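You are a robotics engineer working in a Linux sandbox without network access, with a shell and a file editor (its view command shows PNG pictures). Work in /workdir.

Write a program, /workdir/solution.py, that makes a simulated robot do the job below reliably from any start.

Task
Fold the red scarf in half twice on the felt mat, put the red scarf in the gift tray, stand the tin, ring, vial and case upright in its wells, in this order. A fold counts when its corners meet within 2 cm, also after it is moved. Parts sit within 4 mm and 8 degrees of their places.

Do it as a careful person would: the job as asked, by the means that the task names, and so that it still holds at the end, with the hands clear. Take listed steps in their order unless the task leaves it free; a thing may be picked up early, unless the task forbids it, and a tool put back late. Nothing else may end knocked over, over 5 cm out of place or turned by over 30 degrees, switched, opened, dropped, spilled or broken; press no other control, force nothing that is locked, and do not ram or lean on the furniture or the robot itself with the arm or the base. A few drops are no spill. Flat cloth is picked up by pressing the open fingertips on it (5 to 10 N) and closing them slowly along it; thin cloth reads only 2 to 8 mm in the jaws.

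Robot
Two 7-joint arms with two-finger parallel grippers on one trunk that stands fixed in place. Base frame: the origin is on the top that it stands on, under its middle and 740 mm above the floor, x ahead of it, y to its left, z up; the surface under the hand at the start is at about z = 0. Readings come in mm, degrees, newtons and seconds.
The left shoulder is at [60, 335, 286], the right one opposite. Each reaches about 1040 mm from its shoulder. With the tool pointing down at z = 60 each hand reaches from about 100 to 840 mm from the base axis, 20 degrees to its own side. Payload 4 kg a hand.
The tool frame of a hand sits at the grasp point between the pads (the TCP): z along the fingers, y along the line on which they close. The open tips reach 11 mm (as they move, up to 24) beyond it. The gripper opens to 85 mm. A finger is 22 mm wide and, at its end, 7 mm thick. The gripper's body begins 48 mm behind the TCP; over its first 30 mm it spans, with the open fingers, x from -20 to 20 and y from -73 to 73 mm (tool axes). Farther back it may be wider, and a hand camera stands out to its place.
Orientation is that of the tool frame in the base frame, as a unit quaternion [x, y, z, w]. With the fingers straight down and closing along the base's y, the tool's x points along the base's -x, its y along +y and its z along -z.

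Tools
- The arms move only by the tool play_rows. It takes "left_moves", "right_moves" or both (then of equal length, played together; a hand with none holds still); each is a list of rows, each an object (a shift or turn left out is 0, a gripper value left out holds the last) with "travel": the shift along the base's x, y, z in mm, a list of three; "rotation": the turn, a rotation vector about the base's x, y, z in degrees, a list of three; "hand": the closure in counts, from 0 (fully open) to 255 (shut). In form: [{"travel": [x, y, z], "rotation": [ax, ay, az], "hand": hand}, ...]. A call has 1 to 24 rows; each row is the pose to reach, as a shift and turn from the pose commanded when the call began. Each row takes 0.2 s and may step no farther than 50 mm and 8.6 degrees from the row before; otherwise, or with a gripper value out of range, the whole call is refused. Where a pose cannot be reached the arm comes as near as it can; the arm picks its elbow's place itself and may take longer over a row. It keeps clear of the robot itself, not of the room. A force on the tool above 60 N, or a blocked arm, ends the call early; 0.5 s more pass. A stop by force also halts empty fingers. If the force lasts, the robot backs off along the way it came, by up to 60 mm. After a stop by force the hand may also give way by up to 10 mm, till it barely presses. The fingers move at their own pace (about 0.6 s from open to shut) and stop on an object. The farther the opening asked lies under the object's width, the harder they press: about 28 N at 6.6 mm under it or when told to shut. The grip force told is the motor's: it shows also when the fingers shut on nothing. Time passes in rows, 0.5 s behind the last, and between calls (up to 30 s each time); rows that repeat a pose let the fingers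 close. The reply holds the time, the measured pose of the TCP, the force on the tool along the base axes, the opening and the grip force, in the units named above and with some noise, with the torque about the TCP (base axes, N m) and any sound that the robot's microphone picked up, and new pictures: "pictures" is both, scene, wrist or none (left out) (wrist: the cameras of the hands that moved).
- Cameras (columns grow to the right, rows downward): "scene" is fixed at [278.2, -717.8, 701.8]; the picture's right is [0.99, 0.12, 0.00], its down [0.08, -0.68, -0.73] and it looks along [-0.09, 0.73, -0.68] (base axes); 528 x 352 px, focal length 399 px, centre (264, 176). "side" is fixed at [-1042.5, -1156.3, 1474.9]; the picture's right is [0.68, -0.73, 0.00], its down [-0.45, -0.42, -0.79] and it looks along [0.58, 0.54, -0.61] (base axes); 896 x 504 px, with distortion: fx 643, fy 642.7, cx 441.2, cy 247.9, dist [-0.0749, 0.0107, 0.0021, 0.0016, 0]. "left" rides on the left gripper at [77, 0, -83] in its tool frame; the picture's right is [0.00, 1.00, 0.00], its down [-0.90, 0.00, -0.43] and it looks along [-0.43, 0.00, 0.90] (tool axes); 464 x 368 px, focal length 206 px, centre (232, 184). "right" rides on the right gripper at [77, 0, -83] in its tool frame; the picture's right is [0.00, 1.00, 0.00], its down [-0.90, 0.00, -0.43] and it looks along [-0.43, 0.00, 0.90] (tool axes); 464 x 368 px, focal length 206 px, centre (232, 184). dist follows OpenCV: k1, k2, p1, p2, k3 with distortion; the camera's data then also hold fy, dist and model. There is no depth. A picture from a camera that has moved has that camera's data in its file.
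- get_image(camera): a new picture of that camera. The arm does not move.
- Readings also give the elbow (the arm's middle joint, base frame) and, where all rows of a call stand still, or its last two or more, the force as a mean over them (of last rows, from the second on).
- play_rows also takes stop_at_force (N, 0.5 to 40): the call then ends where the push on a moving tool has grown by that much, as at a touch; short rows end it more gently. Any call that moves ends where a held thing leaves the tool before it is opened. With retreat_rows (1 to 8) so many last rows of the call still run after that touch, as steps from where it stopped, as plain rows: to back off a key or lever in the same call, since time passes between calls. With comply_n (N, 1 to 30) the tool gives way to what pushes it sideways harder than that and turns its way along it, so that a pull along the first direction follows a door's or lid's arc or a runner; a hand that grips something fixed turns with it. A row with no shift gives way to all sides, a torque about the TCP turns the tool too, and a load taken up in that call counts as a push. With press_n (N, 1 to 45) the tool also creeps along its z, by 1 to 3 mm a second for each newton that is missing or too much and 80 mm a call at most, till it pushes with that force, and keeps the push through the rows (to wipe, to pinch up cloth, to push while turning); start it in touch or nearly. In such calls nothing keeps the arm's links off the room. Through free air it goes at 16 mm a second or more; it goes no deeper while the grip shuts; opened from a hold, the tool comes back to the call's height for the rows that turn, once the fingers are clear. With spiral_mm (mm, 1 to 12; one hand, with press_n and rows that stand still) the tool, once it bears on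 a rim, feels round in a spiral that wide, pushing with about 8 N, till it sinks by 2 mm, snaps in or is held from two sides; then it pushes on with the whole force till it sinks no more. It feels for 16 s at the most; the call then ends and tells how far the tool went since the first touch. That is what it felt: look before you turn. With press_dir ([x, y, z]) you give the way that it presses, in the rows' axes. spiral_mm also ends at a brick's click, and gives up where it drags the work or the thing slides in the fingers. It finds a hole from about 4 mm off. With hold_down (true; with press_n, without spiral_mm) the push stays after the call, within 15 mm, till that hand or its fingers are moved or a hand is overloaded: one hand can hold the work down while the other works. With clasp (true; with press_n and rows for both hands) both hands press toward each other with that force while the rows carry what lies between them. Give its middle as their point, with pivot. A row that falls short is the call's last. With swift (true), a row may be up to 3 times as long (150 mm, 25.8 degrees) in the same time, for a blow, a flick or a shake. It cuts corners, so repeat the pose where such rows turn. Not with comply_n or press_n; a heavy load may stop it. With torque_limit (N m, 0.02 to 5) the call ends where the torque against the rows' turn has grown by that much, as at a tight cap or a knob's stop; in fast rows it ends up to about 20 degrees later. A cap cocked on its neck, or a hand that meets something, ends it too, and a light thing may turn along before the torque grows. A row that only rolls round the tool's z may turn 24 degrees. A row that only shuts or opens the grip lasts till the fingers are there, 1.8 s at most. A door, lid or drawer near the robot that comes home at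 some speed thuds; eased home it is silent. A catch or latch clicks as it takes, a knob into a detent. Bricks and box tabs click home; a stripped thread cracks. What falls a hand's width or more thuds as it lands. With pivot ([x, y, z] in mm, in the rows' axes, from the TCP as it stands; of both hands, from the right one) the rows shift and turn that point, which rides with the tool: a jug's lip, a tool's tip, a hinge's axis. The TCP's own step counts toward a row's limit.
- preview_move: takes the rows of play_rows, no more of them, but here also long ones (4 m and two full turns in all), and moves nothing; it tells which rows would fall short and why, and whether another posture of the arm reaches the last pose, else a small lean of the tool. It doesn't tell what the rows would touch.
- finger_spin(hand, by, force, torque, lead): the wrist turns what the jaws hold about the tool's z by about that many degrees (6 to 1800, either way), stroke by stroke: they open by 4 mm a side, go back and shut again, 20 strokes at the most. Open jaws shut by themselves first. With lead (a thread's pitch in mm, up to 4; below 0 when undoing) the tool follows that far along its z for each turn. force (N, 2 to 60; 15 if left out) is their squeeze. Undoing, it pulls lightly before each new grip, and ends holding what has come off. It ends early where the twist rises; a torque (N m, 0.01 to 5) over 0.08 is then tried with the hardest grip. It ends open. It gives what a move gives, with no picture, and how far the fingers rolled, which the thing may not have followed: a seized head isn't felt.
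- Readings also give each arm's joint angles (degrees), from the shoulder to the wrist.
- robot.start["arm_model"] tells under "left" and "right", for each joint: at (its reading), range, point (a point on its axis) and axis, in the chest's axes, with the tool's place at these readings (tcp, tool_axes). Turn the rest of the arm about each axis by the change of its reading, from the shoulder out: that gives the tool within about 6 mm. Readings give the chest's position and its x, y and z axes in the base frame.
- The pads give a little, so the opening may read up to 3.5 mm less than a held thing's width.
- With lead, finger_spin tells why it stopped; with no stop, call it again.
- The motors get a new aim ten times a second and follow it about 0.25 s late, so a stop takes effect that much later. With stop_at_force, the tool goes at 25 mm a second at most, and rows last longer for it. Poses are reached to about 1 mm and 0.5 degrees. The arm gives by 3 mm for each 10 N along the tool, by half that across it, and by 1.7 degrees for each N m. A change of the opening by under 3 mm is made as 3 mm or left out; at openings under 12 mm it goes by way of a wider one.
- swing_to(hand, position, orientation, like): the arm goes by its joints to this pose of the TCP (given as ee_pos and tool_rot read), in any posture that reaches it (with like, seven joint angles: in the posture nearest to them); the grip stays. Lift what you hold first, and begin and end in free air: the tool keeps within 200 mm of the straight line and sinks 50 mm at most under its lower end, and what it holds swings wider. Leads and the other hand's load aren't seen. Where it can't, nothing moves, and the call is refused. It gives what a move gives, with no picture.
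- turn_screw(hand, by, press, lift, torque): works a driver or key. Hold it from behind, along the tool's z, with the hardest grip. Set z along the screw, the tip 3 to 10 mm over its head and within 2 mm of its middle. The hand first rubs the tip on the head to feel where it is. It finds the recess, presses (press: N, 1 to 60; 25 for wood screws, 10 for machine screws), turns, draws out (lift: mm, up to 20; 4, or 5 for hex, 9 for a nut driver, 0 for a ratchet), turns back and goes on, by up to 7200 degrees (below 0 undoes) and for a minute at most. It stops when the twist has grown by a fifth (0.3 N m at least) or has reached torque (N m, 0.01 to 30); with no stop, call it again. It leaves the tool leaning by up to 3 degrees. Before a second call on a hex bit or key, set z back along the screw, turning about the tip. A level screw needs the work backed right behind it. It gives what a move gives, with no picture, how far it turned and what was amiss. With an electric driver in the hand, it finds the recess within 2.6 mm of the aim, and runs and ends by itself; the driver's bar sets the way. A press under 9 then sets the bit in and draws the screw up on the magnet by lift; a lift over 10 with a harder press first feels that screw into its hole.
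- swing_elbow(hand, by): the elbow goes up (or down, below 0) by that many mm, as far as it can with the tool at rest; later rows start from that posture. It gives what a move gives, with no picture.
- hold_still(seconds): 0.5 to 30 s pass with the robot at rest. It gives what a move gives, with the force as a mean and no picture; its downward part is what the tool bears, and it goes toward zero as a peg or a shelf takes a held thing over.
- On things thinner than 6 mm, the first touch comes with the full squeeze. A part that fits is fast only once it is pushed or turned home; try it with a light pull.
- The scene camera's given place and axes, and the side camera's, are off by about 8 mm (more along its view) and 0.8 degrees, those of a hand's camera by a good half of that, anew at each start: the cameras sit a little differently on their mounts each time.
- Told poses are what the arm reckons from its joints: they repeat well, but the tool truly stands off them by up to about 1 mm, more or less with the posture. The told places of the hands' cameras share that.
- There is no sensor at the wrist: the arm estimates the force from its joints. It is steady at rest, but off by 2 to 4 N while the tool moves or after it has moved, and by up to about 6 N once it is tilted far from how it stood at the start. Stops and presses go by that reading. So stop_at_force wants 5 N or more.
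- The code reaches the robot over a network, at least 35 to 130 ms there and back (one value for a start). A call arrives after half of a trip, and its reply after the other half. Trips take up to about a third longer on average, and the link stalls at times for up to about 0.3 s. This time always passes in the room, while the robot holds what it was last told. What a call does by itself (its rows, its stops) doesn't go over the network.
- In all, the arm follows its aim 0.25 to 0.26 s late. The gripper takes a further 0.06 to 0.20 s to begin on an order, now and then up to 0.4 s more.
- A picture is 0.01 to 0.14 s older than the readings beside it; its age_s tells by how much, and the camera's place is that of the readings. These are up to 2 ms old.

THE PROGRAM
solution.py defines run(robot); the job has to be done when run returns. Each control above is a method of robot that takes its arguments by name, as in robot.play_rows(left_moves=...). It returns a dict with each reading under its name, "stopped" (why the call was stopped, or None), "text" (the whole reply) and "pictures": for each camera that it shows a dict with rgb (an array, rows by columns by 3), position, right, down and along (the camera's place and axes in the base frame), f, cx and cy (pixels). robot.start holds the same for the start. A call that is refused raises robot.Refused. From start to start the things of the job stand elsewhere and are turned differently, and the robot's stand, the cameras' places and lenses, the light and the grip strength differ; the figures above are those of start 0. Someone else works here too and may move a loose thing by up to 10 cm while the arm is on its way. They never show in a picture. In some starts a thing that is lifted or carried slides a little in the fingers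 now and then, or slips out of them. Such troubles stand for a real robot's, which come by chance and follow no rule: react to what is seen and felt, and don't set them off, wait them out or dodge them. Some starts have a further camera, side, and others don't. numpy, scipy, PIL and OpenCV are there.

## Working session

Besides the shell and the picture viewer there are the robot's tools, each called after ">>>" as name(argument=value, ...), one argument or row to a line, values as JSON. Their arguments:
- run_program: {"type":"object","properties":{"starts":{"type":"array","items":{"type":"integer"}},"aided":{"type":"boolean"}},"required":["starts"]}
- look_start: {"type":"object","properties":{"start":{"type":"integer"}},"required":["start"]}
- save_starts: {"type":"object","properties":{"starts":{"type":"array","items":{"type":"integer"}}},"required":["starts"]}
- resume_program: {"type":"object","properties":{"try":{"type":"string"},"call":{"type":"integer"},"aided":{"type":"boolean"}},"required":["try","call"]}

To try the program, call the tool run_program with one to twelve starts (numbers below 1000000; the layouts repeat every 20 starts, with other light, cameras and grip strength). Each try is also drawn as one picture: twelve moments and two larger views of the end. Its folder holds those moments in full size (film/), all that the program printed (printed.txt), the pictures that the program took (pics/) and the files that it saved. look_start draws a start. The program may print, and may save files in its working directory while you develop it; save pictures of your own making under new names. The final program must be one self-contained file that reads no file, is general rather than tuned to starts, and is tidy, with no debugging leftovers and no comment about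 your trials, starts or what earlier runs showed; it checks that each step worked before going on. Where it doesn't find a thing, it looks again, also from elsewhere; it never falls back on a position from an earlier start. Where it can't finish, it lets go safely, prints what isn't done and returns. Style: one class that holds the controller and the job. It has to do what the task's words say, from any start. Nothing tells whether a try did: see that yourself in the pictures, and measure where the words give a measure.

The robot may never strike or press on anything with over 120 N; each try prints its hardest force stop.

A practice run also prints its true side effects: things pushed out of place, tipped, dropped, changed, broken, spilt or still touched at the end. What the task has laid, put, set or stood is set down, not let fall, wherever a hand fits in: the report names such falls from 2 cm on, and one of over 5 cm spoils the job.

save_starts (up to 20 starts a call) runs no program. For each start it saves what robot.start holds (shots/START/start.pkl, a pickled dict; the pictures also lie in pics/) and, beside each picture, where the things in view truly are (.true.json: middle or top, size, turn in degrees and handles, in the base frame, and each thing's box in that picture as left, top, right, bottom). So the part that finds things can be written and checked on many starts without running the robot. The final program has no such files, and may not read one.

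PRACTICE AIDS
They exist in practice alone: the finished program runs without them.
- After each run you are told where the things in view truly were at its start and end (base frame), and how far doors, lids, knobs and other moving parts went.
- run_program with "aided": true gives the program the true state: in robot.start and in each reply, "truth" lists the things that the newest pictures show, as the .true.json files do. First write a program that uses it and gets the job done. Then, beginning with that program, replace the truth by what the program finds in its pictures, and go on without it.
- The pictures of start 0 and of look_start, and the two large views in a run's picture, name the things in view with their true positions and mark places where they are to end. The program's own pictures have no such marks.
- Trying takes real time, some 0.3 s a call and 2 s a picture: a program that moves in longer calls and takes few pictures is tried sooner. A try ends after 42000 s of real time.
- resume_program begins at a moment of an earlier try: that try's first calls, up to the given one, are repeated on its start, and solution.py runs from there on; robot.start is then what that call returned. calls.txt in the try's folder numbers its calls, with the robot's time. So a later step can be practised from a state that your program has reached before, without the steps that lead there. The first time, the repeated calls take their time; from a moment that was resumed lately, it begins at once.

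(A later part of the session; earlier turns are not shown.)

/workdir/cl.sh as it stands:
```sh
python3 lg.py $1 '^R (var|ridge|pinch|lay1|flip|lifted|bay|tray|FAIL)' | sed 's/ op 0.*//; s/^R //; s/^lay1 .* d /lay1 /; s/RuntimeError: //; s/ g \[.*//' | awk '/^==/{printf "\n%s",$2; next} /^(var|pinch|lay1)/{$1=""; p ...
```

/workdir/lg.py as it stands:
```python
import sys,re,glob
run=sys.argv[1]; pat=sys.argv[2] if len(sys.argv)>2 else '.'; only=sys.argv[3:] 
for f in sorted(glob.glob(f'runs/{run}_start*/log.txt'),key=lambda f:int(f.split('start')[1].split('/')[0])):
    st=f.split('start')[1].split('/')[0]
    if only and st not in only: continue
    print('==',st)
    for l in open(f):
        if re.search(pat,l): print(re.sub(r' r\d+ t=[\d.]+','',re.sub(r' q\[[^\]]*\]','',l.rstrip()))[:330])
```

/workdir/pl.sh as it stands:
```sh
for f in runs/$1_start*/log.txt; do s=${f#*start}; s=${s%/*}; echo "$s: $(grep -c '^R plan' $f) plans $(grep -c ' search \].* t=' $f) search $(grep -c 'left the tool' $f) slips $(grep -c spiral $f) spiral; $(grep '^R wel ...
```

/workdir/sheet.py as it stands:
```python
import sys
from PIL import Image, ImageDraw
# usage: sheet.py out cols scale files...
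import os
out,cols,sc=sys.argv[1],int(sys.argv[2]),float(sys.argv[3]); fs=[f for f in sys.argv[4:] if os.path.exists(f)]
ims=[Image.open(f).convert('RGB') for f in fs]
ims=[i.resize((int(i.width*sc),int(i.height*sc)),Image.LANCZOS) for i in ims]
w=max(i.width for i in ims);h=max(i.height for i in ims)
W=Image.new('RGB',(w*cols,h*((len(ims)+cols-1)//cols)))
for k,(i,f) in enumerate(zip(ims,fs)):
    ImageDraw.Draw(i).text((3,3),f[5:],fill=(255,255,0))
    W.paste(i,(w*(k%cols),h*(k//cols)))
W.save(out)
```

>>> run_program(
  starts=[22,24,26,29,31,32,33,34,35,36,38,39],
  aided=true,
)

```text
start 22: the program ran to its end; ended at 305 s after 169 calls; force stops 0; side effects: none; picture: runs/057_start22/film.png
truly, at the start (base frame, mm): red scarf middle [400.0, 153.0, 3.0], its own corners [[220.0, 333.0, 3.0], [220.0, -27.0, 3.0], [580.0, -27.0, 3.0], [580.0, 333.0, 3.0]], 100% lying open; felt mat top [460.0, 173.0, 3.0], turned 90.0 degrees; gift tray top [292.0, -237.0, 4.0], turned 90.0 degrees; hair pin tin middle [545.0, -533.0, 13.0], turned -57.0 degrees; wooden scarf ring middle [162.0, -542.0, 13.0], turned -142.0 degrees; glitter vial middle [370.0, -502.0, 21.0], turned 82.0 degrees; brooch case middle [302.0, -531.0, 15.0], turned -171.0 degrees; bare hair stick middle [232.0, -646.0, 22.0], turned -90.0 degrees; gift tray middle [292.0, -277.0, 15.0], turned -90.0 degrees; small wicker basket middle [531.0, -291.0, 20.0], turned -88.0 degrees; bare hair stick middle [232.0, -684.0, 22.0], turned -90.0 degrees; hair stick pattern card middle [619.0, -845.0, 133.0], turned -90.0 degrees; bare hair stick middle [232.0, -722.0, 22.0], turned -90.0 degrees; stick rest middle [210.0, -685.0, 11.0], turned -90.0 degrees; pearl bead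 middle [260.0, -830.0, 11.0], turned -90.0 degrees
truly, at the end (base frame, mm): red scarf middle [299.0, -241.0, 12.0], its own corners [[332.0, -268.0, 4.0], [331.0, -271.0, 6.0], [328.0, -273.0, 4.0], [319.0, -284.0, 8.0]], 21% lying open; felt mat top [460.0, 173.0, 3.0], turned 90.0 degrees; gift tray top [292.0, -237.0, 4.0], turned 90.0 degrees; hair pin tin middle [366.0, -384.0, 21.0], turned -147.0 degrees; wooden scarf ring middle [309.0, -384.0, 21.0], turned -52.0 degrees; glitter vial middle [265.0, -384.0, 29.0], turned -8.0 degrees; brooch case middle [214.0, -384.0, 23.0], turned -90.0 degrees; gift tray middle [292.0, -277.0, 15.0], turned -90.0 degrees; small wicker basket middle [531.0, -291.0, 20.0], turned -88.0 degrees; bare hair stick middle [232.0, -646.0, 22.0], turned -90.0 degrees; bare hair stick middle [232.0, -684.0, 22.0], turned -90.0 degrees; stick rest middle [210.0, -685.0, 11.0], turned -90.0 degrees; folded teal t-shirt middle [345.0, 568.0, 31.0], turned -89.0 degrees; bare hair stick middle [232.0, -722.0, 22.0], turned -90.0 degrees; folded teal t-shirt middle [355.0, 572.0, 10.0], turned -91.0 degrees
The scarf lies folded in the tray and the four parts stand in their wells.

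start 24: the program ran to its end; ended at 346 s after 202 calls; force stops 0; side effects: none; picture: runs/057_start24/film.png
truly, at the start (base frame, mm): red scarf middle [400.0, 53.0, 3.0], its own corners [[220.0, 233.0, 3.0], [220.0, -127.0, 3.0], [580.0, -127.0, 3.0], [580.0, 233.0, 3.0]], 100% lying open; felt mat top [460.0, 73.0, 3.0], turned 90.0 degrees; gift tray top [292.0, -337.0, 4.0], turned 90.0 degrees; hair pin tin middle [566.0, -609.0, 13.0], turned 148.0 degrees; wooden scarf ring middle [144.0, -638.0, 13.0], turned 179.0 degrees; glitter vial middle [202.0, -559.0, 21.0], turned -104.0 degrees; brooch case middle [487.0, -625.0, 15.0], turned 161.0 degrees; bare hair stick middle [232.0, -784.0, 22.0], turned -90.0 degrees; bare hair stick middle [232.0, -746.0, 22.0], turned -90.0 degrees; bare hair stick middle [232.0, -822.0, 22.0], turned -90.0 degrees; stick rest middle [210.0, -785.0, 11.0], turned -90.0 degrees; pearl bead middle [210.0, -930.0, 11.0], turned -90.0 degrees; pearl bead middle [260.0, -930.0, 11.0], turned -90.0 degrees; spacer bead middle [160.0, -930.0, 8.0], turned -90.0 degrees; bead tray middle [210.0, -1030.0, 5.0], turned -90.0 degrees
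truly, at the end (base frame, mm): red scarf middle [290.0, -334.0, 12.0], its own corners [[254.0, -371.0, 7.0], [263.0, -372.0, 5.0], [264.0, -373.0, 4.0], [240.0, -367.0, 12.0]], 20% lying open; felt mat top [460.0, 73.0, 3.0], turned 90.0 degrees; gift tray top [294.0, -339.0, 4.0], turned 90.0 degrees; hair pin tin middle [370.0, -485.0, 21.0], turned 87.0 degrees; wooden scarf ring middle [313.0, -487.0, 21.0], turned 77.0 degrees; glitter vial middle [268.0, -486.0, 29.0], turned 168.0 degrees; brooch case middle [219.0, -486.0, 23.0], turned 91.0 degrees; gift tray middle [295.0, -379.0, 15.0], turned -90.0 degrees; small wicker basket middle [498.0, -390.0, 20.0], turned -91.0 degrees; bare hair stick middle [232.0, -746.0, 22.0], turned -90.0 degrees; folded teal t-shirt middle [345.0, 468.0, 31.0], turned -89.0 degrees; bare hair stick middle [232.0, -784.0, 22.0], turned -90.0 degrees; folded teal t-shirt middle [355.0, 472.0, 10.0], turned -91.0 degrees; stick rest middle [210.0, -785.0, 11.0], turned -90.0 degrees; bare hair stick middle [232.0, -822.0, 22.0], turned -90.0 degrees
The scarf lies folded in the tray and the four parts stand in their wells.

start 26: the program ran to its end; ended at 334 s after 169 calls; force stops 0; side effects: none; picture: runs/057_start26/film.png
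truly, at the start (base frame, mm): red scarf middle [400.0, -47.0, 3.0], its own corners [[220.0, 133.0, 3.0], [220.0, -227.0, 3.0], [580.0, -227.0, 3.0], [580.0, 133.0, 3.0]], 100% lying open; felt mat top [460.0, -27.0, 3.0], turned 90.0 degrees; gift tray top [292.0, -438.0, 4.0], turned 90.0 degrees; hair pin tin middle [269.0, -767.0, 13.0], turned 86.0 degrees; wooden scarf ring middle [412.0, -722.0, 13.0], turned 141.0 degrees; glitter vial middle [91.0, -730.0, 21.0], turned -140.0 degrees; brooch case middle [123.0, -661.0, 15.0], turned 90.0 degrees; bare hair stick middle [232.0, -847.0, 22.0], turned -90.0 degrees; bare hair stick middle [232.0, -885.0, 22.0], turned -90.0 degrees; stick rest middle [210.0, -885.0, 11.0], turned -90.0 degrees; bare hair stick middle [232.0, -923.0, 22.0], turned -90.0 degrees; spacer bead middle [160.0, -1030.0, 8.0], turned -90.0 degrees; pearl bead middle [210.0, -1030.0, 11.0], turned -90.0 degrees; pearl bead middle [260.0, -1030.0, 11.0], turned -90.0 degrees
truly, at the end (base frame, mm): red scarf middle [288.0, -443.0, 12.0], its own corners [[258.0, -479.0, 6.0], [260.0, -476.0, 5.0], [259.0, -475.0, 9.0], [250.0, -465.0, 8.0]], 21% lying open; felt mat top [460.0, -27.0, 3.0], turned 90.0 degrees; gift tray top [295.0, -439.0, 4.0], turned 88.0 degrees; hair pin tin middle [366.0, -588.0, 21.0], turned -6.0 degrees; wooden scarf ring middle [308.0, -586.0, 21.0], turned 49.0 degrees; glitter vial middle [264.0, -585.0, 29.0], turned -51.0 degrees; brooch case middle [214.0, -585.0, 23.0], turned 179.0 degrees; gift tray middle [294.0, -479.0, 15.0], turned -92.0 degrees; small wicker basket middle [496.0, -487.0, 20.0], turned -90.0 degrees; folded teal t-shirt middle [345.0, 368.0, 31.0], turned -89.0 degrees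; bare hair stick middle [232.0, -847.0, 22.0], turned -90.0 degrees; folded teal t-shirt middle [355.0, 372.0, 10.0], turned -91.0 degrees; bare hair stick middle [232.0, -885.0, 22.0], turned -90.0 degrees; stick rest middle [210.0, -885.0, 11.0], turned -90.0 degrees; bare hair stick middle [232.0, -923.0, 22.0], turned -90.0 degrees
The scarf lies folded in the tray and the four parts stand in their wells.

start 29: the program ran to its end; ended at 313 s after 171 calls; force stops 0; side effects: none; picture: runs/057_start29/film.png
truly, at the start (base frame, mm): red scarf middle [350.0, -97.0, 3.0], its own corners [[170.0, 83.0, 3.0], [170.0, -277.0, 3.0], [530.0, -277.0, 3.0], [530.0, 83.0, 3.0]], 100% lying open; felt mat top [410.0, -77.0, 3.0], turned 90.0 degrees; gift tray top [242.0, -488.0, 4.0], turned 90.0 degrees; hair pin tin middle [11.0, -748.0, 13.0], turned 102.0 degrees; wooden scarf ring middle [230.0, -786.0, 13.0], turned 176.0 degrees; glitter vial middle [86.0, -677.0, 21.0], turned -39.0 degrees; brooch case middle [464.0, -746.0, 15.0], turned -91.0 degrees; small wicker basket middle [462.0, -536.0, 20.0], turned -96.0 degrees; gift tray middle [242.0, -528.0, 15.0], turned -90.0 degrees
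truly, at the end (base frame, mm): red scarf middle [237.0, -489.0, 11.0], its own corners [[203.0, -528.0, 4.0], [207.0, -526.0, 6.0], [208.0, -525.0, 4.0], [190.0, -511.0, 9.0]], 21% lying open; felt mat top [410.0, -77.0, 3.0], turned 90.0 degrees; gift tray top [241.0, -488.0, 4.0], turned 90.0 degrees; hair pin tin middle [316.0, -635.0, 21.0], turned -169.0 degrees; wooden scarf ring middle [258.0, -635.0, 21.0], turned 86.0 degrees; glitter vial middle [214.0, -635.0, 29.0], turned 51.0 degrees; brooch case middle [164.0, -636.0, 23.0], turned -180.0 degrees; gift tray middle [241.0, -528.0, 15.0], turned -90.0 degrees; small wicker basket middle [462.0, -536.0, 20.0], turned -96.0 degrees; folded teal t-shirt middle [295.0, 318.0, 31.0], turned -89.0 degrees; bare hair stick middle [182.0, -897.0, 22.0], turned -90.0 degrees; folded teal t-shirt middle [305.0, 322.0, 10.0], turned -91.0 degrees; bare hair stick middle [182.0, -935.0, 22.0], turned -90.0 degrees; stick rest middle [160.0, -935.0, 11.0], turned -90.0 degrees; bare hair stick middle [182.0, -973.0, 22.0], turned -90.0 degrees; teal t-shirt middle [598.0, 402.0, 40.0], its own corners (two of the hem, then the upper outer ends) [[519.0, 397.0, 9.0], [591.0, 406.0, 9.0], [647.0, 303.0, 9.0], [543.0, 479.0, 9.0]], the middle of its top edge [682.0, 379.0, 13.0], 20% lying open
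The scarf lies folded in the tray and the four parts stand in their wells.

start 31: the program ran to its end; ended at 379 s after 206 calls; force stops 0; side effects: none; picture: runs/057_start31/film.png
truly, at the start (base frame, mm): red scarf middle [400.0, 53.0, 3.0], its own corners [[220.0, 233.0, 3.0], [220.0, -127.0, 3.0], [580.0, -127.0, 3.0], [580.0, 233.0, 3.0]], 100% lying open; felt mat top [460.0, 73.0, 3.0], turned 90.0 degrees; gift tray top [292.0, -337.0, 4.0], turned 90.0 degrees; hair pin tin middle [389.0, -616.0, 13.0], turned -72.0 degrees; wooden scarf ring middle [167.0, -580.0, 13.0], turned 93.0 degrees; glitter vial middle [100.0, -637.0, 21.0], turned 35.0 degrees; brooch case middle [513.0, -626.0, 15.0], turned 39.0 degrees; bare hair stick middle [232.0, -746.0, 22.0], turned -90.0 degrees; bare hair stick middle [232.0, -784.0, 22.0], turned -90.0 degrees; stick rest middle [210.0, -785.0, 11.0], turned -90.0 degrees; bare hair stick middle [232.0, -822.0, 22.0], turned -90.0 degrees; spacer bead middle [160.0, -930.0, 8.0], turned -90.0 degrees; pearl bead middle [210.0, -930.0, 11.0], turned -90.0 degrees; pearl bead middle [260.0, -930.0, 11.0], turned -90.0 degrees
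truly, at the end (base frame, mm): red scarf middle [303.0, -360.0, 15.0], its own corners [[285.0, -400.0, 15.0], [283.0, -359.0, 5.0], [288.0, -392.0, 6.0], [263.0, -380.0, 12.0]], 16% lying open; felt mat top [460.0, 73.0, 3.0], turned 90.0 degrees; gift tray top [295.0, -337.0, 4.0], turned 89.0 degrees; hair pin tin middle [367.0, -484.0, 21.0], turned -161.0 degrees; wooden scarf ring middle [310.0, -484.0, 21.0], turned 3.0 degrees; glitter vial middle [266.0, -483.0, 29.0], turned 125.0 degrees; brooch case middle [217.0, -483.0, 23.0], turned 90.0 degrees; gift tray middle [295.0, -377.0, 15.0], turned -91.0 degrees; small wicker basket middle [522.0, -391.0, 20.0], turned -99.0 degrees; bare hair stick middle [232.0, -746.0, 22.0], turned -90.0 degrees; folded teal t-shirt middle [345.0, 468.0, 31.0], turned -89.0 degrees; bare hair stick middle [232.0, -784.0, 22.0], turned -90.0 degrees; folded teal t-shirt middle [355.0, 472.0, 10.0], turned -91.0 degrees; stick rest middle [210.0, -785.0, 11.0], turned -90.0 degrees; bare hair stick middle [232.0, -822.0, 22.0], turned -90.0 degrees
The scarf lies folded in the tray and the four parts stand in their wells.

start 32: the program ran to its end; ended at 297 s after 166 calls; force stops 0; side effects: none; picture: runs/057_start32/film.png
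truly, at the start (base frame, mm): red scarf middle [350.0, 3.0, 3.0], its own corners [[170.0, 183.0, 3.0], [170.0, -177.0, 3.0], [530.0, -177.0, 3.0], [530.0, 183.0, 3.0]], 100% lying open; felt mat top [410.0, 23.0, 3.0], turned 90.0 degrees; gift tray top [242.0, -388.0, 4.0], turned 90.0 degrees; hair pin tin middle [75.0, -614.0, 13.0], turned 163.0 degrees; wooden scarf ring middle [369.0, -690.0, 13.0], turned 30.0 degrees; glitter vial middle [468.0, -695.0, 21.0], turned -77.0 degrees; brooch case middle [290.0, -664.0, 15.0], turned -11.0 degrees; bare hair stick middle [182.0, -797.0, 22.0], turned -90.0 degrees; bare hair stick middle [182.0, -835.0, 22.0], turned -90.0 degrees; bare hair stick middle [182.0, -873.0, 22.0], turned -90.0 degrees; stick rest middle [160.0, -835.0, 11.0], turned -90.0 degrees; pearl bead middle [210.0, -980.0, 11.0], turned -90.0 degrees; pearl bead middle [160.0, -980.0, 11.0], turned -90.0 degrees; spacer bead middle [110.0, -980.0, 8.0], turned -90.0 degrees; small wicker basket middle [457.0, -438.0, 20.0], turned -92.0 degrees; bead tray middle [160.0, -1080.0, 5.0], turned -90.0 degrees
truly, at the end (base frame, mm): red scarf middle [237.0, -381.0, 11.0], its own corners [[207.0, -415.0, 7.0], [201.0, -422.0, 4.0], [210.0, -413.0, 5.0], [185.0, -404.0, 17.0]], 21% lying open; felt mat top [410.0, 23.0, 3.0], turned 90.0 degrees; gift tray top [242.0, -390.0, 4.0], turned 90.0 degrees; hair pin tin middle [316.0, -536.0, 21.0], turned -105.0 degrees; wooden scarf ring middle [259.0, -537.0, 21.0], turned -61.0 degrees; glitter vial middle [215.0, -537.0, 29.0], turned -167.0 degrees; brooch case middle [165.0, -537.0, 23.0], turned -90.0 degrees; gift tray middle [242.0, -430.0, 15.0], turned -90.0 degrees; small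 wicker basket middle [457.0, -438.0, 20.0], turned -92.0 degrees; bare hair stick middle [182.0, -797.0, 22.0], turned -90.0 degrees; folded teal t-shirt middle [295.0, 418.0, 31.0], turned -89.0 degrees; folded teal t-shirt middle [305.0, 422.0, 10.0], turned -91.0 degrees; bare hair stick middle [182.0, -835.0, 22.0], turned -90.0 degrees; stick rest middle [160.0, -835.0, 11.0], turned -90.0 degrees; bare hair stick middle [182.0, -873.0, 22.0], turned -90.0 degrees; teal t-shirt middle [598.0, 502.0, 40.0], its own corners (two of the hem, then the upper outer ends) [[519.0, 497.0, 9.0], [591.0, 506.0, 9.0], [647.0, 403.0, 9.0], [543.0, 579.0, 9.0]], the middle of its top edge [682.0, 479.0, 13.0], 20% lying open
The scarf lies folded in the tray and the four parts stand in their wells.

start 33: the program ran to its end; ended at 337 s after 193 calls; force stops 0; side effects: none; picture: runs/057_start33/film.png
truly, at the start (base frame, mm): red scarf middle [400.0, 53.0, 3.0], its own corners [[220.0, 233.0, 3.0], [220.0, -127.0, 3.0], [580.0, -127.0, 3.0], [580.0, 233.0, 3.0]], 100% lying open; felt mat top [460.0, 73.0, 3.0], turned 90.0 degrees; gift tray top [292.0, -338.0, 4.0], turned 90.0 degrees; hair pin tin middle [490.0, -626.0, 13.0], turned -103.0 degrees; wooden scarf ring middle [248.0, -629.0, 13.0], turned 62.0 degrees; glitter vial middle [131.0, -597.0, 21.0], turned -55.0 degrees; brooch case middle [358.0, -616.0, 15.0], turned -176.0 degrees; bare hair stick middle [232.0, -747.0, 22.0], turned -90.0 degrees; bare hair stick middle [232.0, -785.0, 22.0], turned -90.0 degrees; stick rest middle [210.0, -785.0, 11.0], turned -90.0 degrees; bare hair stick middle [232.0, -823.0, 22.0], turned -90.0 degrees; pearl bead middle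 [210.0, -930.0, 11.0], turned -90.0 degrees; spacer bead middle [160.0, -930.0, 8.0], turned -90.0 degrees; pearl bead middle [260.0, -930.0, 11.0], turned -90.0 degrees; gift tray middle [292.0, -378.0, 15.0], turned -90.0 degrees; small wicker basket middle [560.0, -394.0, 20.0], turned -97.0 degrees
truly, at the end (base frame, mm): red scarf middle [281.0, -342.0, 12.0], its own corners [[251.0, -375.0, 4.0], [256.0, -373.0, 4.0], [251.0, -372.0, 4.0], [245.0, -368.0, 4.0]], 21% lying open; felt mat top [460.0, 73.0, 3.0], turned 90.0 degrees; gift tray top [292.0, -338.0, 4.0], turned 90.0 degrees; hair pin tin middle [367.0, -485.0, 21.0], turned 168.0 degrees; wooden scarf ring middle [308.0, -486.0, 21.0], turned 10.0 degrees; glitter vial middle [264.0, -485.0, 29.0], turned 35.0 degrees; brooch case middle [215.0, -485.0, 23.0], turned 90.0 degrees; gift tray middle [292.0, -378.0, 15.0], turned -90.0 degrees; bare hair stick middle [232.0, -747.0, 22.0], turned -90.0 degrees; small wicker basket middle [560.0, -394.0, 20.0], turned -97.0 degrees; folded teal t-shirt middle [345.0, 468.0, 31.0], turned -89.0 degrees; bare hair stick middle [232.0, -785.0, 22.0], turned -90.0 degrees; folded teal t-shirt middle [355.0, 472.0, 10.0], turned -91.0 degrees; stick rest middle [210.0, -785.0, 11.0], turned -90.0 degrees; bare hair stick middle [232.0, -823.0, 22.0], turned -90.0 degrees
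The scarf lies folded in the tray and the four parts stand in their wells.

start 34: the program ran to its end; ended at 323 s after 167 calls; force stops 0; side effects: none; picture: runs/057_start34/film.png
truly, at the start (base frame, mm): red scarf middle [400.0, 53.0, 3.0], its own corners [[220.0, 233.0, 3.0], [220.0, -127.0, 3.0], [580.0, -127.0, 3.0], [580.0, 233.0, 3.0]], 100% lying open; felt mat top [460.0, 73.0, 3.0], turned 90.0 degrees; gift tray top [292.0, -338.0, 4.0], turned 90.0 degrees; hair pin tin middle [150.0, -597.0, 13.0], turned -50.0 degrees; wooden scarf ring middle [526.0, -609.0, 13.0], turned 136.0 degrees; glitter vial middle [460.0, -618.0, 21.0], turned 139.0 degrees; brooch case middle [388.0, -598.0, 15.0], turned -114.0 degrees; gift tray middle [292.0, -378.0, 15.0], turned -90.0 degrees; small wicker basket middle [496.0, -387.0, 20.0], turned -90.0 degrees; bare hair stick middle [232.0, -747.0, 22.0], turned -90.0 degrees; bare hair stick middle [232.0, -785.0, 22.0], turned -90.0 degrees; stick rest middle [210.0, -785.0, 11.0], turned -90.0 degrees; bare hair stick middle [232.0, -823.0, 22.0], turned -90.0 degrees
truly, at the end (base frame, mm): red scarf middle [296.0, -332.0, 11.0], its own corners [[268.0, -374.0, 5.0], [262.0, -374.0, 4.0], [263.0, -370.0, 5.0], [238.0, -360.0, 4.0]], 21% lying open; felt mat top [460.0, 73.0, 3.0], turned 90.0 degrees; gift tray top [298.0, -339.0, 4.0], turned 88.0 degrees; hair pin tin middle [367.0, -488.0, 21.0], turned 37.0 degrees; wooden scarf ring middle [310.0, -486.0, 21.0], turned 45.0 degrees; glitter vial middle [266.0, -485.0, 29.0], turned 48.0 degrees; brooch case middle [217.0, -483.0, 23.0], turned 178.0 degrees; gift tray middle [296.0, -379.0, 15.0], turned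 -92.0 degrees; small wicker basket middle [496.0, -387.0, 20.0], turned -90.0 degrees; bare hair stick middle [232.0, -747.0, 22.0], turned -90.0 degrees; folded teal t-shirt middle [345.0, 468.0, 31.0], turned -89.0 degrees; bare hair stick middle [232.0, -785.0, 22.0], turned -90.0 degrees; folded teal t-shirt middle [355.0, 472.0, 10.0], turned -91.0 degrees; stick rest middle [210.0, -785.0, 11.0], turned -90.0 degrees; bare hair stick middle [232.0, -823.0, 22.0], turned -90.0 degrees
The scarf lies folded in the tray and the four parts stand in their wells.

start 35: the program ran to its end; ended at 328 s after 178 calls; force stops 0; side effects: none; picture: runs/057_start35/film.png
truly, at the start (base frame, mm): red scarf middle [350.0, 3.0, 3.0], its own corners [[170.0, 183.0, 3.0], [170.0, -177.0, 3.0], [530.0, -177.0, 3.0], [530.0, 183.0, 3.0]], 100% lying open; felt mat top [410.0, 23.0, 3.0], turned 90.0 degrees; gift tray top [242.0, -387.0, 4.0], turned 90.0 degrees; hair pin tin middle [44.0, -629.0, 13.0], turned 74.0 degrees; wooden scarf ring middle [260.0, -647.0, 13.0], turned -21.0 degrees; glitter vial middle [366.0, -710.0, 21.0], turned 144.0 degrees; brooch case middle [429.0, -690.0, 15.0], turned -3.0 degrees; bare hair stick middle [182.0, -796.0, 22.0], turned -90.0 degrees; bare hair stick middle [182.0, -834.0, 22.0], turned -90.0 degrees; bare hair stick middle [182.0, -872.0, 22.0], turned -90.0 degrees; stick rest middle [160.0, -835.0, 11.0], turned -90.0 degrees; pearl bead middle [210.0, -980.0, 11.0], turned -90.0 degrees; pearl bead middle [160.0, -980.0, 11.0], turned -90.0 degrees; spacer bead middle [110.0, -980.0, 8.0], turned -90.0 degrees; bead tray middle [160.0, -1080.0, 5.0], turned -90.0 degrees; gift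 tray middle [242.0, -427.0, 15.0], turned -90.0 degrees
truly, at the end (base frame, mm): red scarf middle [238.0, -381.0, 11.0], its own corners [[204.0, -415.0, 5.0], [207.0, -417.0, 4.0], [207.0, -418.0, 4.0], [194.0, -407.0, 4.0]], 20% lying open; felt mat top [410.0, 23.0, 3.0], turned 90.0 degrees; gift tray top [243.0, -389.0, 4.0], turned 90.0 degrees; hair pin tin middle [317.0, -534.0, 21.0], turned 169.0 degrees; wooden scarf ring middle [258.0, -535.0, 21.0], turned -107.0 degrees; glitter vial middle [215.0, -536.0, 29.0], turned 85.0 degrees; brooch case middle [165.0, -536.0, 23.0], turned -89.0 degrees; gift tray middle [243.0, -429.0, 15.0], turned -90.0 degrees; small wicker basket middle [490.0, -452.0, 20.0], turned -93.0 degrees; bare hair stick middle [182.0, -796.0, 22.0], turned -90.0 degrees; folded teal t-shirt middle [295.0, 418.0, 31.0], turned -89.0 degrees; folded teal t-shirt middle [305.0, 422.0, 10.0], turned -91.0 degrees; bare hair stick middle [182.0, -834.0, 22.0], turned -90.0 degrees; stick rest middle [160.0, -835.0, 11.0], turned -90.0 degrees; bare hair stick middle [182.0, -872.0, 22.0], turned -90.0 degrees; teal t-shirt middle [598.0, 502.0, 40.0], its own corners (two of the hem, then the upper outer ends) [[519.0, 497.0, 9.0], [591.0, 506.0, 9.0], [647.0, 404.0, 9.0], [543.0, 579.0, 9.0]], the middle of its top edge [682.0, 480.0, 13.0], 20% lying open
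The scarf lies folded in the tray and the four parts stand in their wells.

start 36: the program ran to its end; ended at 306 s after 169 calls; force stops 0; side effects: none; picture: runs/057_start36/film.png
truly, at the start (base frame, mm): red scarf middle [400.0, 303.0, 3.0], its own corners [[220.0, 483.0, 3.0], [220.0, 123.0, 3.0], [580.0, 123.0, 3.0], [580.0, 483.0, 3.0]], 100% lying open; felt mat top [460.0, 323.0, 3.0], turned 90.0 degrees; gift tray top [292.0, -87.0, 4.0], turned 90.0 degrees; hair pin tin middle [237.0, -346.0, 13.0], turned -85.0 degrees; wooden scarf ring middle [433.0, -378.0, 13.0], turned 1.0 degrees; glitter vial middle [605.0, -348.0, 21.0], turned -138.0 degrees; brooch case middle [329.0, -384.0, 15.0], turned 121.0 degrees; small wicker basket middle [496.0, -137.0, 20.0], turned -90.0 degrees; hair stick pattern card middle [619.0, -695.0, 133.0], turned -90.0 degrees; gift tray middle [292.0, -127.0, 15.0], turned -90.0 degrees; bare hair stick middle [232.0, -496.0, 22.0], turned -90.0 degrees; bare hair stick middle [232.0, -534.0, 22.0], turned -90.0 degrees; bare hair stick middle [232.0, -572.0, 22.0], turned -90.0 degrees; stick rest middle [210.0, -535.0, 11.0], turned -90.0 degrees
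truly, at the end (base frame, mm): red scarf middle [304.0, -96.0, 12.0], its own corners [[335.0, -121.0, 4.0], [327.0, -127.0, 4.0], [328.0, -124.0, 4.0], [330.0, -123.0, 4.0]], 21% lying open; felt mat top [460.0, 323.0, 3.0], turned 90.0 degrees; gift tray top [293.0, -89.0, 4.0], turned 90.0 degrees; hair pin tin middle [367.0, -235.0, 21.0], turned -55.0 degrees; wooden scarf ring middle [308.0, -236.0, 21.0], turned -80.0 degrees; glitter vial middle [266.0, -235.0, 29.0], turned 125.0 degrees; brooch case middle [215.0, -235.0, 23.0], turned -180.0 degrees; gift tray middle [293.0, -129.0, 15.0], turned -90.0 degrees; small wicker basket middle [496.0, -137.0, 20.0], turned -90.0 degrees; bare hair stick middle [232.0, -496.0, 22.0], turned -90.0 degrees; bare hair stick middle [232.0, -534.0, 22.0], turned -90.0 degrees; stick rest middle [210.0, -535.0, 11.0], turned -90.0 degrees; folded teal t-shirt middle [345.0, 718.0, 31.0], turned -89.0 degrees; bare hair stick middle [232.0, -572.0, 22.0], turned -90.0 degrees; folded teal t-shirt middle [355.0, 722.0, 10.0], turned -91.0 degrees
The scarf lies folded in the tray and the four parts stand in their wells.

start 38: the program ran to its end; ended at 308 s after 166 calls; force stops 0; side effects: none; picture: runs/057_start38/film.png
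truly, at the start (base frame, mm): red scarf middle [350.0, 353.0, 3.0], its own corners [[170.0, 533.0, 3.0], [170.0, 173.0, 3.0], [530.0, 173.0, 3.0], [530.0, 533.0, 3.0]], 100% lying open; felt mat top [410.0, 373.0, 3.0], turned 90.0 degrees; gift tray top [242.0, -37.0, 4.0], turned 90.0 degrees; hair pin tin middle [373.0, -303.0, 13.0], turned -97.0 degrees; wooden scarf ring middle [189.0, -349.0, 13.0], turned 143.0 degrees; glitter vial middle [449.0, -348.0, 21.0], turned 24.0 degrees; brooch case middle [179.0, -275.0, 15.0], turned -66.0 degrees; small wicker basket middle [482.0, -85.0, 20.0], turned -90.0 degrees; gift tray middle [242.0, -77.0, 15.0], turned -90.0 degrees
truly, at the end (base frame, mm): red scarf middle [243.0, -39.0, 12.0], its own corners [[289.0, -75.0, 12.0], [281.0, -87.0, 4.0], [278.0, -77.0, 5.0], [267.0, -86.0, 5.0]], 20% lying open; felt mat top [410.0, 373.0, 3.0], turned 90.0 degrees; gift tray top [242.0, -39.0, 4.0], turned 90.0 degrees; hair pin tin middle [316.0, -185.0, 21.0], turned 173.0 degrees; wooden scarf ring middle [259.0, -185.0, 21.0], turned 158.0 degrees; glitter vial middle [214.0, -186.0, 29.0], turned -55.0 degrees; brooch case middle [165.0, -185.0, 23.0], turned -90.0 degrees; gift tray middle [242.0, -79.0, 15.0], turned -90.0 degrees; small wicker basket middle [482.0, -85.0, 20.0], turned -90.0 degrees; bare hair stick middle [182.0, -446.0, 22.0], turned -90.0 degrees; bare hair stick middle [182.0, -484.0, 22.0], turned -90.0 degrees; stick rest middle [160.0, -485.0, 11.0], turned -90.0 degrees; folded teal t-shirt middle [295.0, 768.0, 31.0], turned -89.0 degrees; bare hair stick middle [182.0, -522.0, 22.0], turned -90.0 degrees; folded teal t-shirt middle [305.0, 772.0, 10.0], turned -91.0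 degrees
The scarf lies folded in the tray and the four parts stand in their wells.

start 39: the program ran to its end; ended at 318 s after 175 calls; force stops 0; side effects: none; picture: runs/057_start39/film.png
truly, at the start (base frame, mm): red scarf middle [350.0, 3.0, 3.0], its own corners [[170.0, 183.0, 3.0], [170.0, -177.0, 3.0], [530.0, -177.0, 3.0], [530.0, 183.0, 3.0]], 100% lying open; felt mat top [410.0, 23.0, 3.0], turned 90.0 degrees; gift tray top [242.0, -387.0, 4.0], turned 90.0 degrees; hair pin tin middle [191.0, -636.0, 13.0], turned 131.0 degrees; wooden scarf ring middle [418.0, -670.0, 13.0], turned 155.0 degrees; glitter vial middle [38.0, -625.0, 21.0], turned -22.0 degrees; brooch case middle [319.0, -651.0, 15.0], turned -34.0 degrees; bare hair stick middle [182.0, -796.0, 22.0], turned -90.0 degrees; bare hair stick middle [182.0, -834.0, 22.0], turned -90.0 degrees; bare hair stick middle [182.0, -872.0, 22.0], turned -90.0 degrees; stick rest middle [160.0, -835.0, 11.0], turned -90.0 degrees; pearl bead middle [210.0, -980.0, 11.0], turned -90.0 degrees; pearl bead middle [160.0, -980.0, 11.0], turned -90.0 degrees; spacer bead middle [110.0, -980.0, 8.0], turned -90.0 degrees; bead tray middle [160.0, -1080.0, 5.0], turned -90.0 degrees; gift tray middle [242.0, -427.0, 15.0], turned -90.0 degrees
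truly, at the end (base frame, mm): red scarf middle [232.0, -382.0, 13.0], its own corners [[206.0, -418.0, 6.0], [209.0, -419.0, 4.0], [199.0, -413.0, 4.0], [203.0, -416.0, 4.0]], 19% lying open; felt mat top [410.0, 23.0, 3.0], turned 90.0 degrees; gift tray top [243.0, -388.0, 4.0], turned 90.0 degrees; hair pin tin middle [316.0, -535.0, 21.0], turned -141.0 degrees; wooden scarf ring middle [259.0, -534.0, 21.0], turned 65.0 degrees; glitter vial middle [216.0, -535.0, 29.0], turned 68.0 degrees; brooch case middle [165.0, -534.0, 23.0], turned -90.0 degrees; gift tray middle [242.0, -428.0, 15.0], turned -90.0 degrees; small wicker basket middle [489.0, -452.0, 20.0], turned -83.0 degrees; bare hair stick middle [182.0, -796.0, 22.0], turned -90.0 degrees; folded teal t-shirt middle [295.0, 418.0, 31.0], turned -89.0 degrees; folded teal t-shirt middle [305.0, 422.0, 10.0], turned -91.0 degrees; bare hair stick middle [182.0, -834.0, 22.0], turned -90.0 degrees; stick rest middle [160.0, -835.0, 11.0], turned -90.0 degrees; bare hair stick middle [182.0, -872.0, 22.0], turned -90.0 degrees; teal t-shirt middle [598.0, 502.0, 40.0], its own corners (two of the hem, then the upper outer ends) [[519.0, 497.0, 9.0], [591.0, 506.0, 9.0], [647.0, 404.0, 9.0], [543.0, 579.0, 9.0]], the middle of its top edge [682.0, 480.0, 13.0], 20% lying open
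The scarf lies folded in the tray and the four parts stand in their wells.
```

```bash
cd /workdir && cp dev/core.py dev/core_057.py; sh cl.sh 057; sh pl.sh 057 | cut -c1-60; sh cl.sh 055
```

```text
22 22.6 24.5; l7.1 r6.6 [1.7, 1.7]; [-10,6] [0,6];
   flip [[1,8],[-1,8],[-1,1],[-14,-2]] z [4,3,4,4] max 18 top 27
   lifted 0 w2.7 [[5,6],[3,4],[0,0],[-9,-10]] z [53,53,53,56] max 21 top 95 bay [-81,96,-97,82]
   tray [[4,6],[4,3],[0,1],[-8,-10]] z [4,6,4,8] max 21 top 44
24 29.3 29.6; l4.4 r5.9 [1.6, 1.6]; [0,2] [-4,2];
   flip [[-3,5],[-3,17],[1,15],[-16,0]] z [5,3,3,4] max 23 top 23
   lifted 0 w2.4 [[0,-1],[3,4],[7,7],[-9,-9]] z [58,53,54,67] max 26 top 89 bay [-102,81,-82,97]
   tray [[-1,0],[7,-1],[8,-2],[-15,4]] z [7,5,4,13] max 25 top 42
26 32.2 33.1; l6.9 r6.2 [1.6, 1.6]; [-11,6] [-1,6];
   flip [[-1,5],[0,7],[-2,1],[-14,-1]] z [4,3,4,4] max 16 top 31
   lifted 0 w2.4 [[3,3],[4,3],[2,2],[-8,-8]] z [59,54,57,58] max 17 top 95 bay [-104,78,-94,85]
   tray [[2,-3],[3,-3],[3,-2],[-7,8]] z [9,5,9,8] max 15 top 42
29 29.7 29.2; l5.7 r5.7 [1.5, 1.5]; [-9,5] [-2,5];
   flip [[-1,9],[1,14],[1,8],[-16,-1]] z [4,3,4,4] max 23 top 25
   lifted 0 w2.4 [[3,3],[5,5],[4,4],[-12,-11]] z [60,56,57,62] max 24 top 94 bay [-101,84,-90,90]
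   tray [[1,-5],[5,-3],[6,-2],[-12,11]] z [4,6,4,9] max 23 top 37
31 34.8 34.3; l6.7 r5.3 [1.7, 1.7]; [-8,4] [-5,3];
   flip [[2,13],[-2,14],[1,11],[-21,-3]] z [4,3,4,4] max 28 top 28
   lifted 1 w2.4 [[-10,22],[50,-40],[-10,22],[-30,-4]] z [56,3,56,57] max 103 top 86
   lifted 1 w1.9 [[-8,22],[44,-34],[-10,19],[-24,-6]] z [58,3,58,59] max 94 top 88
   lifted 0 w1.9 [[-2,14],[32,-34],[0,12],[-30,8]] z [65,4,61,65] max 97 top 97 bay [-80,99,-109,60]
   tray [[6,-17],[3,24],[8,-10],[-16,3]] z [15,5,6,13] max 42 top 61
32 27.9 24.7; l5.4 r6.6 [1.6, 1.6]; [-4,2] [-3,2];
   flip [[-3,6],[-1,9],[1,5],[-21,-1]] z [4,3,4,4] max 23 top 32
   lifted 0 w2.4 [[1,6],[11,-1],[3,8],[-16,-12]] z [55,50,53,63] max 32 top 87 bay [-103,80,-79,101]
   tray [[6,-2],[0,-8],[10,0],[-16,10]] z [7,4,5,18] max 30 top 43
33 19.7 18.9; l6.7 r7.1 [1.6, 1.6]; [-10,6] [-2,5];
   flip [[0,2],[1,4],[1,-1],[-9,-1]] z [4,3,4,4] max 11 top 25
   lifted 0 w3.5 [[1,2],[3,4],[0,0],[-5,-6]] z [64,62,62,64] max 12 top 103 bay [-109,74,-95,86]
   tray [[0,-3],[5,-1],[0,0],[-6,3]] z [4,4,4,4] max 12 top 46
34 17.2 16.0; l5.2 r6.3 [1.6, 1.6]; [0,3] [-1,3];
   flip [[0,6],[-4,10],[-4,6],[-26,-8]] z [4,3,4,4] max 30 top 28
   lifted 0 w2.9 [[4,8],[6,4],[2,4],[-12,-16]] z [52,48,53,53] max 29 top 86 bay [-98,84,-82,99]
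   tray [[10,-5],[4,-5],[6,-1],[-19,10]] z [5,4,5,4] max 33 top 43
35 27.2 24.2; l5.4 r5.7 [1.6, 1.6]; [-5,5] [-2,5];
   flip [[-3,1],[0,10],[1,5],[-14,-2]] z [4,3,4,4] max 18 top 26
   lifted 0 w2.4 [[-1,0],[5,4],[4,4],[-9,-8]] z [55,54,55,55] max 18 top 89 bay [-108,81,-80,98]
   tray [[1,-1],[4,-3],[4,-3],[-9,6]] z [6,4,4,4] max 16 top 43
36 23.1 22.9; l4.6 r4.9 [1.5, 1.5]; [-9,4] [-13,3];
   flip [[1,3],[-10,5],[0,0],[-1,1]] z [4,3,4,4] max 11 top 37
   lifted 0 w2.7 [[4,4],[-4,-3],[0,0],[0,0]] z [53,51,52,51] max 10 top 95 bay [-78,103,-99,78]
   tray [[5,3],[-3,-3],[-2,-1],[1,1]] z [4,4,4,4] max 10 top 41
38 25.2 24.9; l5.4 r4.8 [1.6, 1.6]; [-2,2] [-9,1];
   flip [[1,9],[-13,8],[-5,5],[-16,-1]] z [11,3,4,4] max 21 top 36
   lifted 0 w2.9 [[6,9],[4,-5],[0,3],[-10,-7]] z [67,51,56,57] max 25 top 92 bay [-85,92,-90,87]
   tray [[10,6],[2,-5],[-1,4],[-12,-4]] z [12,4,5,5] max 25 top 39
39 28.4 28.8; l7.0 r6.1 [1.7, 1.7]; [-9,9] [2,9];
   flip [[-1,7],[1,10],[-4,0],[-9,10]] z [5,4,4,4] max 11 top 34
   lifted 0 w2.8 [[1,0],[4,4],[-4,-4],[-2,-2]] z [57,55,55,56] max 11 top 94 bay [-107,72,-79,99]
   tray [[1,-1],[5,-2],[-5,3],[-2,1]] z [6,4,4,4] max 11 top 41
22: 4 plans 8 search 0 slips 0 spiral; [291.9,-383.8,-0.0] [
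24: 6 plans 6 search 2 slips 0 spiral; [292.1,-484.3,-0.2] [
26: 4 plans 8 search 0 slips 0 spiral; [292.2,-584.3,-0.1] [
29: 4 plans 10 search 0 slips 0 spiral; [242.2,-634.4,-0.0] 
31: 6 plans 3 search 0 slips 0 spiral; [291.7,-483.3,0.0] [2
32: 4 plans 5 search 0 slips 0 spiral; [242.1,-534.5,-0.0] [
33: 5 plans 11 search 1 slips 0 spiral; [291.5,-484.5,-0.1] 
34: 4 plans 5 search 0 slips 0 spiral; [292.9,-484.7,-0.0] [
35: 5 plans 12 search 0 slips 0 spiral; [241.8,-533.9,0.2] [
36: 4 plans 10 search 0 slips 0 spiral; [291.3,-234.5,-0.1] 
38: 4 plans 3 search 0 slips 0 spiral; [241.7,-184.6,0.1] [2
39: 5 plans 9 search 0 slips 0 spiral; [241.4,-534.4,-0.1] [

1 18.4 15.9; l5.9 r1.4 r2.7 [1.7, 1.7]; [-12,2] [-13,2];
   flip [[-2,7],[-11,9],[2,6],[-10,0]] z [4,3,3,4] max 13 top 33
   lifted 0 w2.9 [[4,3],[-2,-2],[5,5],[-6,-6]] z [58,57,57,57] max 16 top 94 bay [-76,106,-94,80]
   tray [[6,0],[-2,-2],[3,6],[-6,-4]] z [4,6,4,4] max 14 top 39
3 12.0 15.2; l4.9 r3.7 [1.5, 1.5]; [-6,6] [-1,6];
   flip [[1,2],[1,5],[0,-1],[-8,3]] z [4,3,3,4] max 9 top 39
   lifted 0 w2.8 [[2,2],[1,1],[-1,-1],[-3,-3]] z [59,57,58,62] max 8 top 97 bay [-75,106,-94,76]
   tray [[4,3],[2,2],[-2,-1],[-2,-4]] z [5,6,5,9] max 10 top 41
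100 19.3 20.6; l6.7 r4.9 [1.6, 1.6]; [0,1] [-13,0];
   flip [[0,3],[-12,5],[-4,3],[-13,-1]] z [4,3,4,4] max 14 top 26
   lifted 0 w2.9 [[4,6],[0,-2],[1,2],[-5,-4]] z [55,49,52,52] max 14 top 89 bay [-78,104,-94,80]
   tray [[6,4],[-1,0],[1,1],[-5,-4]] z [7,4,4,4] max 14 top 38
180 15.8 17.3; l8.5 r2.8 [1.4, 1.4]; [-12,8] [-1,7];
   flip [[-2,3],[2,7],[1,-1],[-2,5]] z [5,3,3,5] max 8 top 25
   lifted 0 w2.9 [[-1,-1],[3,3],[-1,-1],[0,0]] z [54,51,51,54] max 6 top 90 bay [-77,105,-99,76]
   tray [[1,-5],[3,4],[-3,1],[-1,0]] z [4,6,4,6] max 9 top 40
260 16.0 16.2; l0.7 r0.8 l6.6 r13.9 [1.6, 1.6]; [-3,6] [-1,10];
   flip [[2,14],[-9,14],[-18,-4],[-17,10]] z [3,3,3,4] max 27 top 31
   lifted 0 w2.9 [[7,12],[0,5],[1,-15],[-7,-2]] z [59,58,55,60] max 28 top 91 bay [-75,97,-94,78]
   tray [[8,10],[-4,7],[4,-13],[-6,-3]] z [7,8,4,9] max 24 top 40
300 14.1 14.7; l6.3 r2.7 [1.6, 1.6]; [-7,6] [-3,5];
   flip [[-2,5],[-1,10],[0,5],[-15,-1]] z [4,3,4,4] max 18 top 27
   lifted 0 w2.9 [[2,2],[4,3],[4,4],[-10,-9]] z [58,56,56,58] max 18 top 94 bay [-78,102,-94,81]
   tray [[3,3],[2,3],[3,4],[-7,-11]] z [8,9,6,7] max 18 top 47
480 17.0 16.5; l5.8 r5.6 [1.6, 1.6]; [-9,5] [-6,5];
   flip [[0,6],[-5,8],[-1,3],[-13,-1]] z [4,3,4,4] max 15 top 29
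   lifted 0 w2.8 [[4,4],[3,3],[2,2],[-8,-8]] z [55,55,55,57] max 17 top 97 bay [-74,103,-98,76]
   tray [[3,4],[2,3],[1,2],[-6,-9]] z [4,5,5,4] max 16 top 43
500 21.7 22.5; l5.8 r5.3 [1.8, 1.8]; [-7,5] [-7,5];
   flip [[-1,3],[-8,7],[-3,1],[-4,5]] z [5,3,4,4] max 8 top 26
   lifted 0 w2.8 [[2,1],[-1,-1],[-1,-1],[1,1]] z [49,49,49,49] max 4 top 86 bay [-75,105,-99,74]
   tray [[4,0],[-3,0],[-1,-1],[1,1]] z [4,4,4,4] max 7 top 46
540 16.3 16.1; l6.2 r3.3 [1.7, 1.7]; [-10,7] [-3,8];
   flip [[-3,3],[-3,8],[-3,-1],[-4,5]] z [5,3,4,4] max 9 top 26
   lifted 0 w2.6 [[0,0],[1,2],[-2,-2],[0,0]] z [56,54,55,56] max 5 top 99 bay [-68,105,-101,72]
   tray [[3,1],[0,1],[-3,-2],[0,1]] z [4,5,4,4] max 7 top 44
560 16.4 17.5; l6.4 r2.4 [1.5, 1.5]; [-11,7] [-2,7];
   flip [[-2,3],[-1,7],[0,-1],[-2,5]] z [5,3,4,4] max 8 top 26
   lifted 1 w2.4 [[-16,15],[48,-44],[-18,13],[-16,15]] z [57,3,55,56] max 102 top 95
   lifted 0 w2.4 [[-2,0],[6,0],[-2,0],[0,1]] z [57,52,58,57] max 10 top 98 bay [-82,107,-112,75]
   tray [[12,-15],[-32,43],[8,-16],[12,-13]] z [4,11,4,4] max 73 top 60
580 29.9 33.3; l6.2 r5.7 [1.6, 1.6]; [-7,6] [-7,5];
   flip [[0,7],[-12,7],[-10,-1],[-10,6]] z [4,3,4,4] max 13 top 26
   lifted 0 w2.8 [[5,5],[0,0],[-4,-5],[-1,-1]] z [52,50,50,52] max 14 top 88 bay [-77,105,-95,77]
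   tray [[5,6],[-1,0],[-4,-6],[0,-2]] z [6,7,4,6] max 15 top 45
600 22.0 21.9; l4.6 r4.5 [1.7, 1.7]; [2,-1] [-11,-1];
   flip [[1,12],[-14,5],[-9,2],[-20,-2]] z [11,3,4,4] max 26 top 42
   lifted 0 w2.4 [[10,10],[-2,-2],[0,0],[-8,-8]] z [64,53,53,56] max 28 top 89 bay [-79,101,-94,81]
   tray [[18,8],[-3,-3],[-4,3],[-10,-7]] z [12,10,8,10] max 32 top 43
```

```bash
cd /workdir && python3 lg.py 057 '^R (lay1|seen)' | paste - - - | cut -c1-200; python3 sheet.py /tmp/a.png 3 1.0 runs/057_start{34,31,32,36,39,33}/v*_outline_from_right.png 2>/dev/null; ls runs/057_start34/*outline*png; python3 sheet.py /tmp/a.png 3 1.15 $(for s in 34 31 32 36 39 33; do ls runs/057_start$s/*outline*png | sed -n 2p; done)
```

```text
== 22	R lay1 [[148,186],[159,-174],[159,-180],[158,180]] d [-10,6] [0,6]	R seen [156.7,185.1] [157.9,-179.0] shift [2.9,5.6]
== 24	R lay1 [[158,182],[157,-178],[161,-180],[158,180]] d [0,2] [-4,2]	R seen [158.2,178.8] [159.7,-181.1] shift [3.2,-1.4]
== 26	R lay1 [[149,187],[160,-174],[161,-180],[160,181]] d [-11,6] [-1,6]	R seen [158.9,184.8] [160.9,-179.1] shift [3.6,4.5]
== 29	R lay1 [[149,187],[161,-173],[163,-178],[158,182]] d [-9,5] [-2,5]	R seen [157.3,184.1] [160.6,-177.6] shift [4.6,4.2]
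== 31	R lay1 [[148,186],[158,-175],[163,-178],[156,182]] d [-8,4] [-5,3]	R seen [155.2,183.6] [161.1,-176.4] shift [6.7,2.6]
== 32	R lay1 [[158,182],[160,-178],[163,-180],[162,180]] d [-4,2] [-3,2]	R seen [161.3,180.9] [162.9,-179.7] shift [3.3,1.2]
== 33	R lay1 [[151,184],[158,-177],[160,-182],[161,178]] d [-10,6] [-2,5]	R seen [159.4,180.4] [156.9,-180.5] shift [-0.0,3.5]
== 34	R lay1 [[159,183],[160,-177],[161,-180],[159,180]] d [0,3] [-1,3]	R seen [158.3,182.1] [160.3,-179.4] shift [3.6,2.2]
== 35	R lay1 [[157,182],[159,-178],[161,-183],[162,177]] d [-5,5] [-2,5]	R seen [158.9,182.0] [160.3,-181.5] shift [3.1,0.9]
== 36	R lay1 [[147,184],[148,-176],[161,-179],[156,180]] d [-9,4] [-13,3]	R seen [155.6,182.2] [160.1,-178.7] shift [5.6,0.8]
== 38	R lay1 [[159,179],[150,-182],[159,-183],[161,177]] d [-2,2] [-9,1]	R seen [159.2,178.0] [158.8,-181.8] shift [1.7,-1.1]
== 39	R lay1 [[151,187],[159,-174],[157,-183],[160,178]] d [-9,9] [2,9]	R seen [159.7,183.6] [158.3,-181.8] shift [0.9,4.0]
runs/057_start34/v044_outline_from_right.png
runs/057_start34/v052_outline_from_right.png
```

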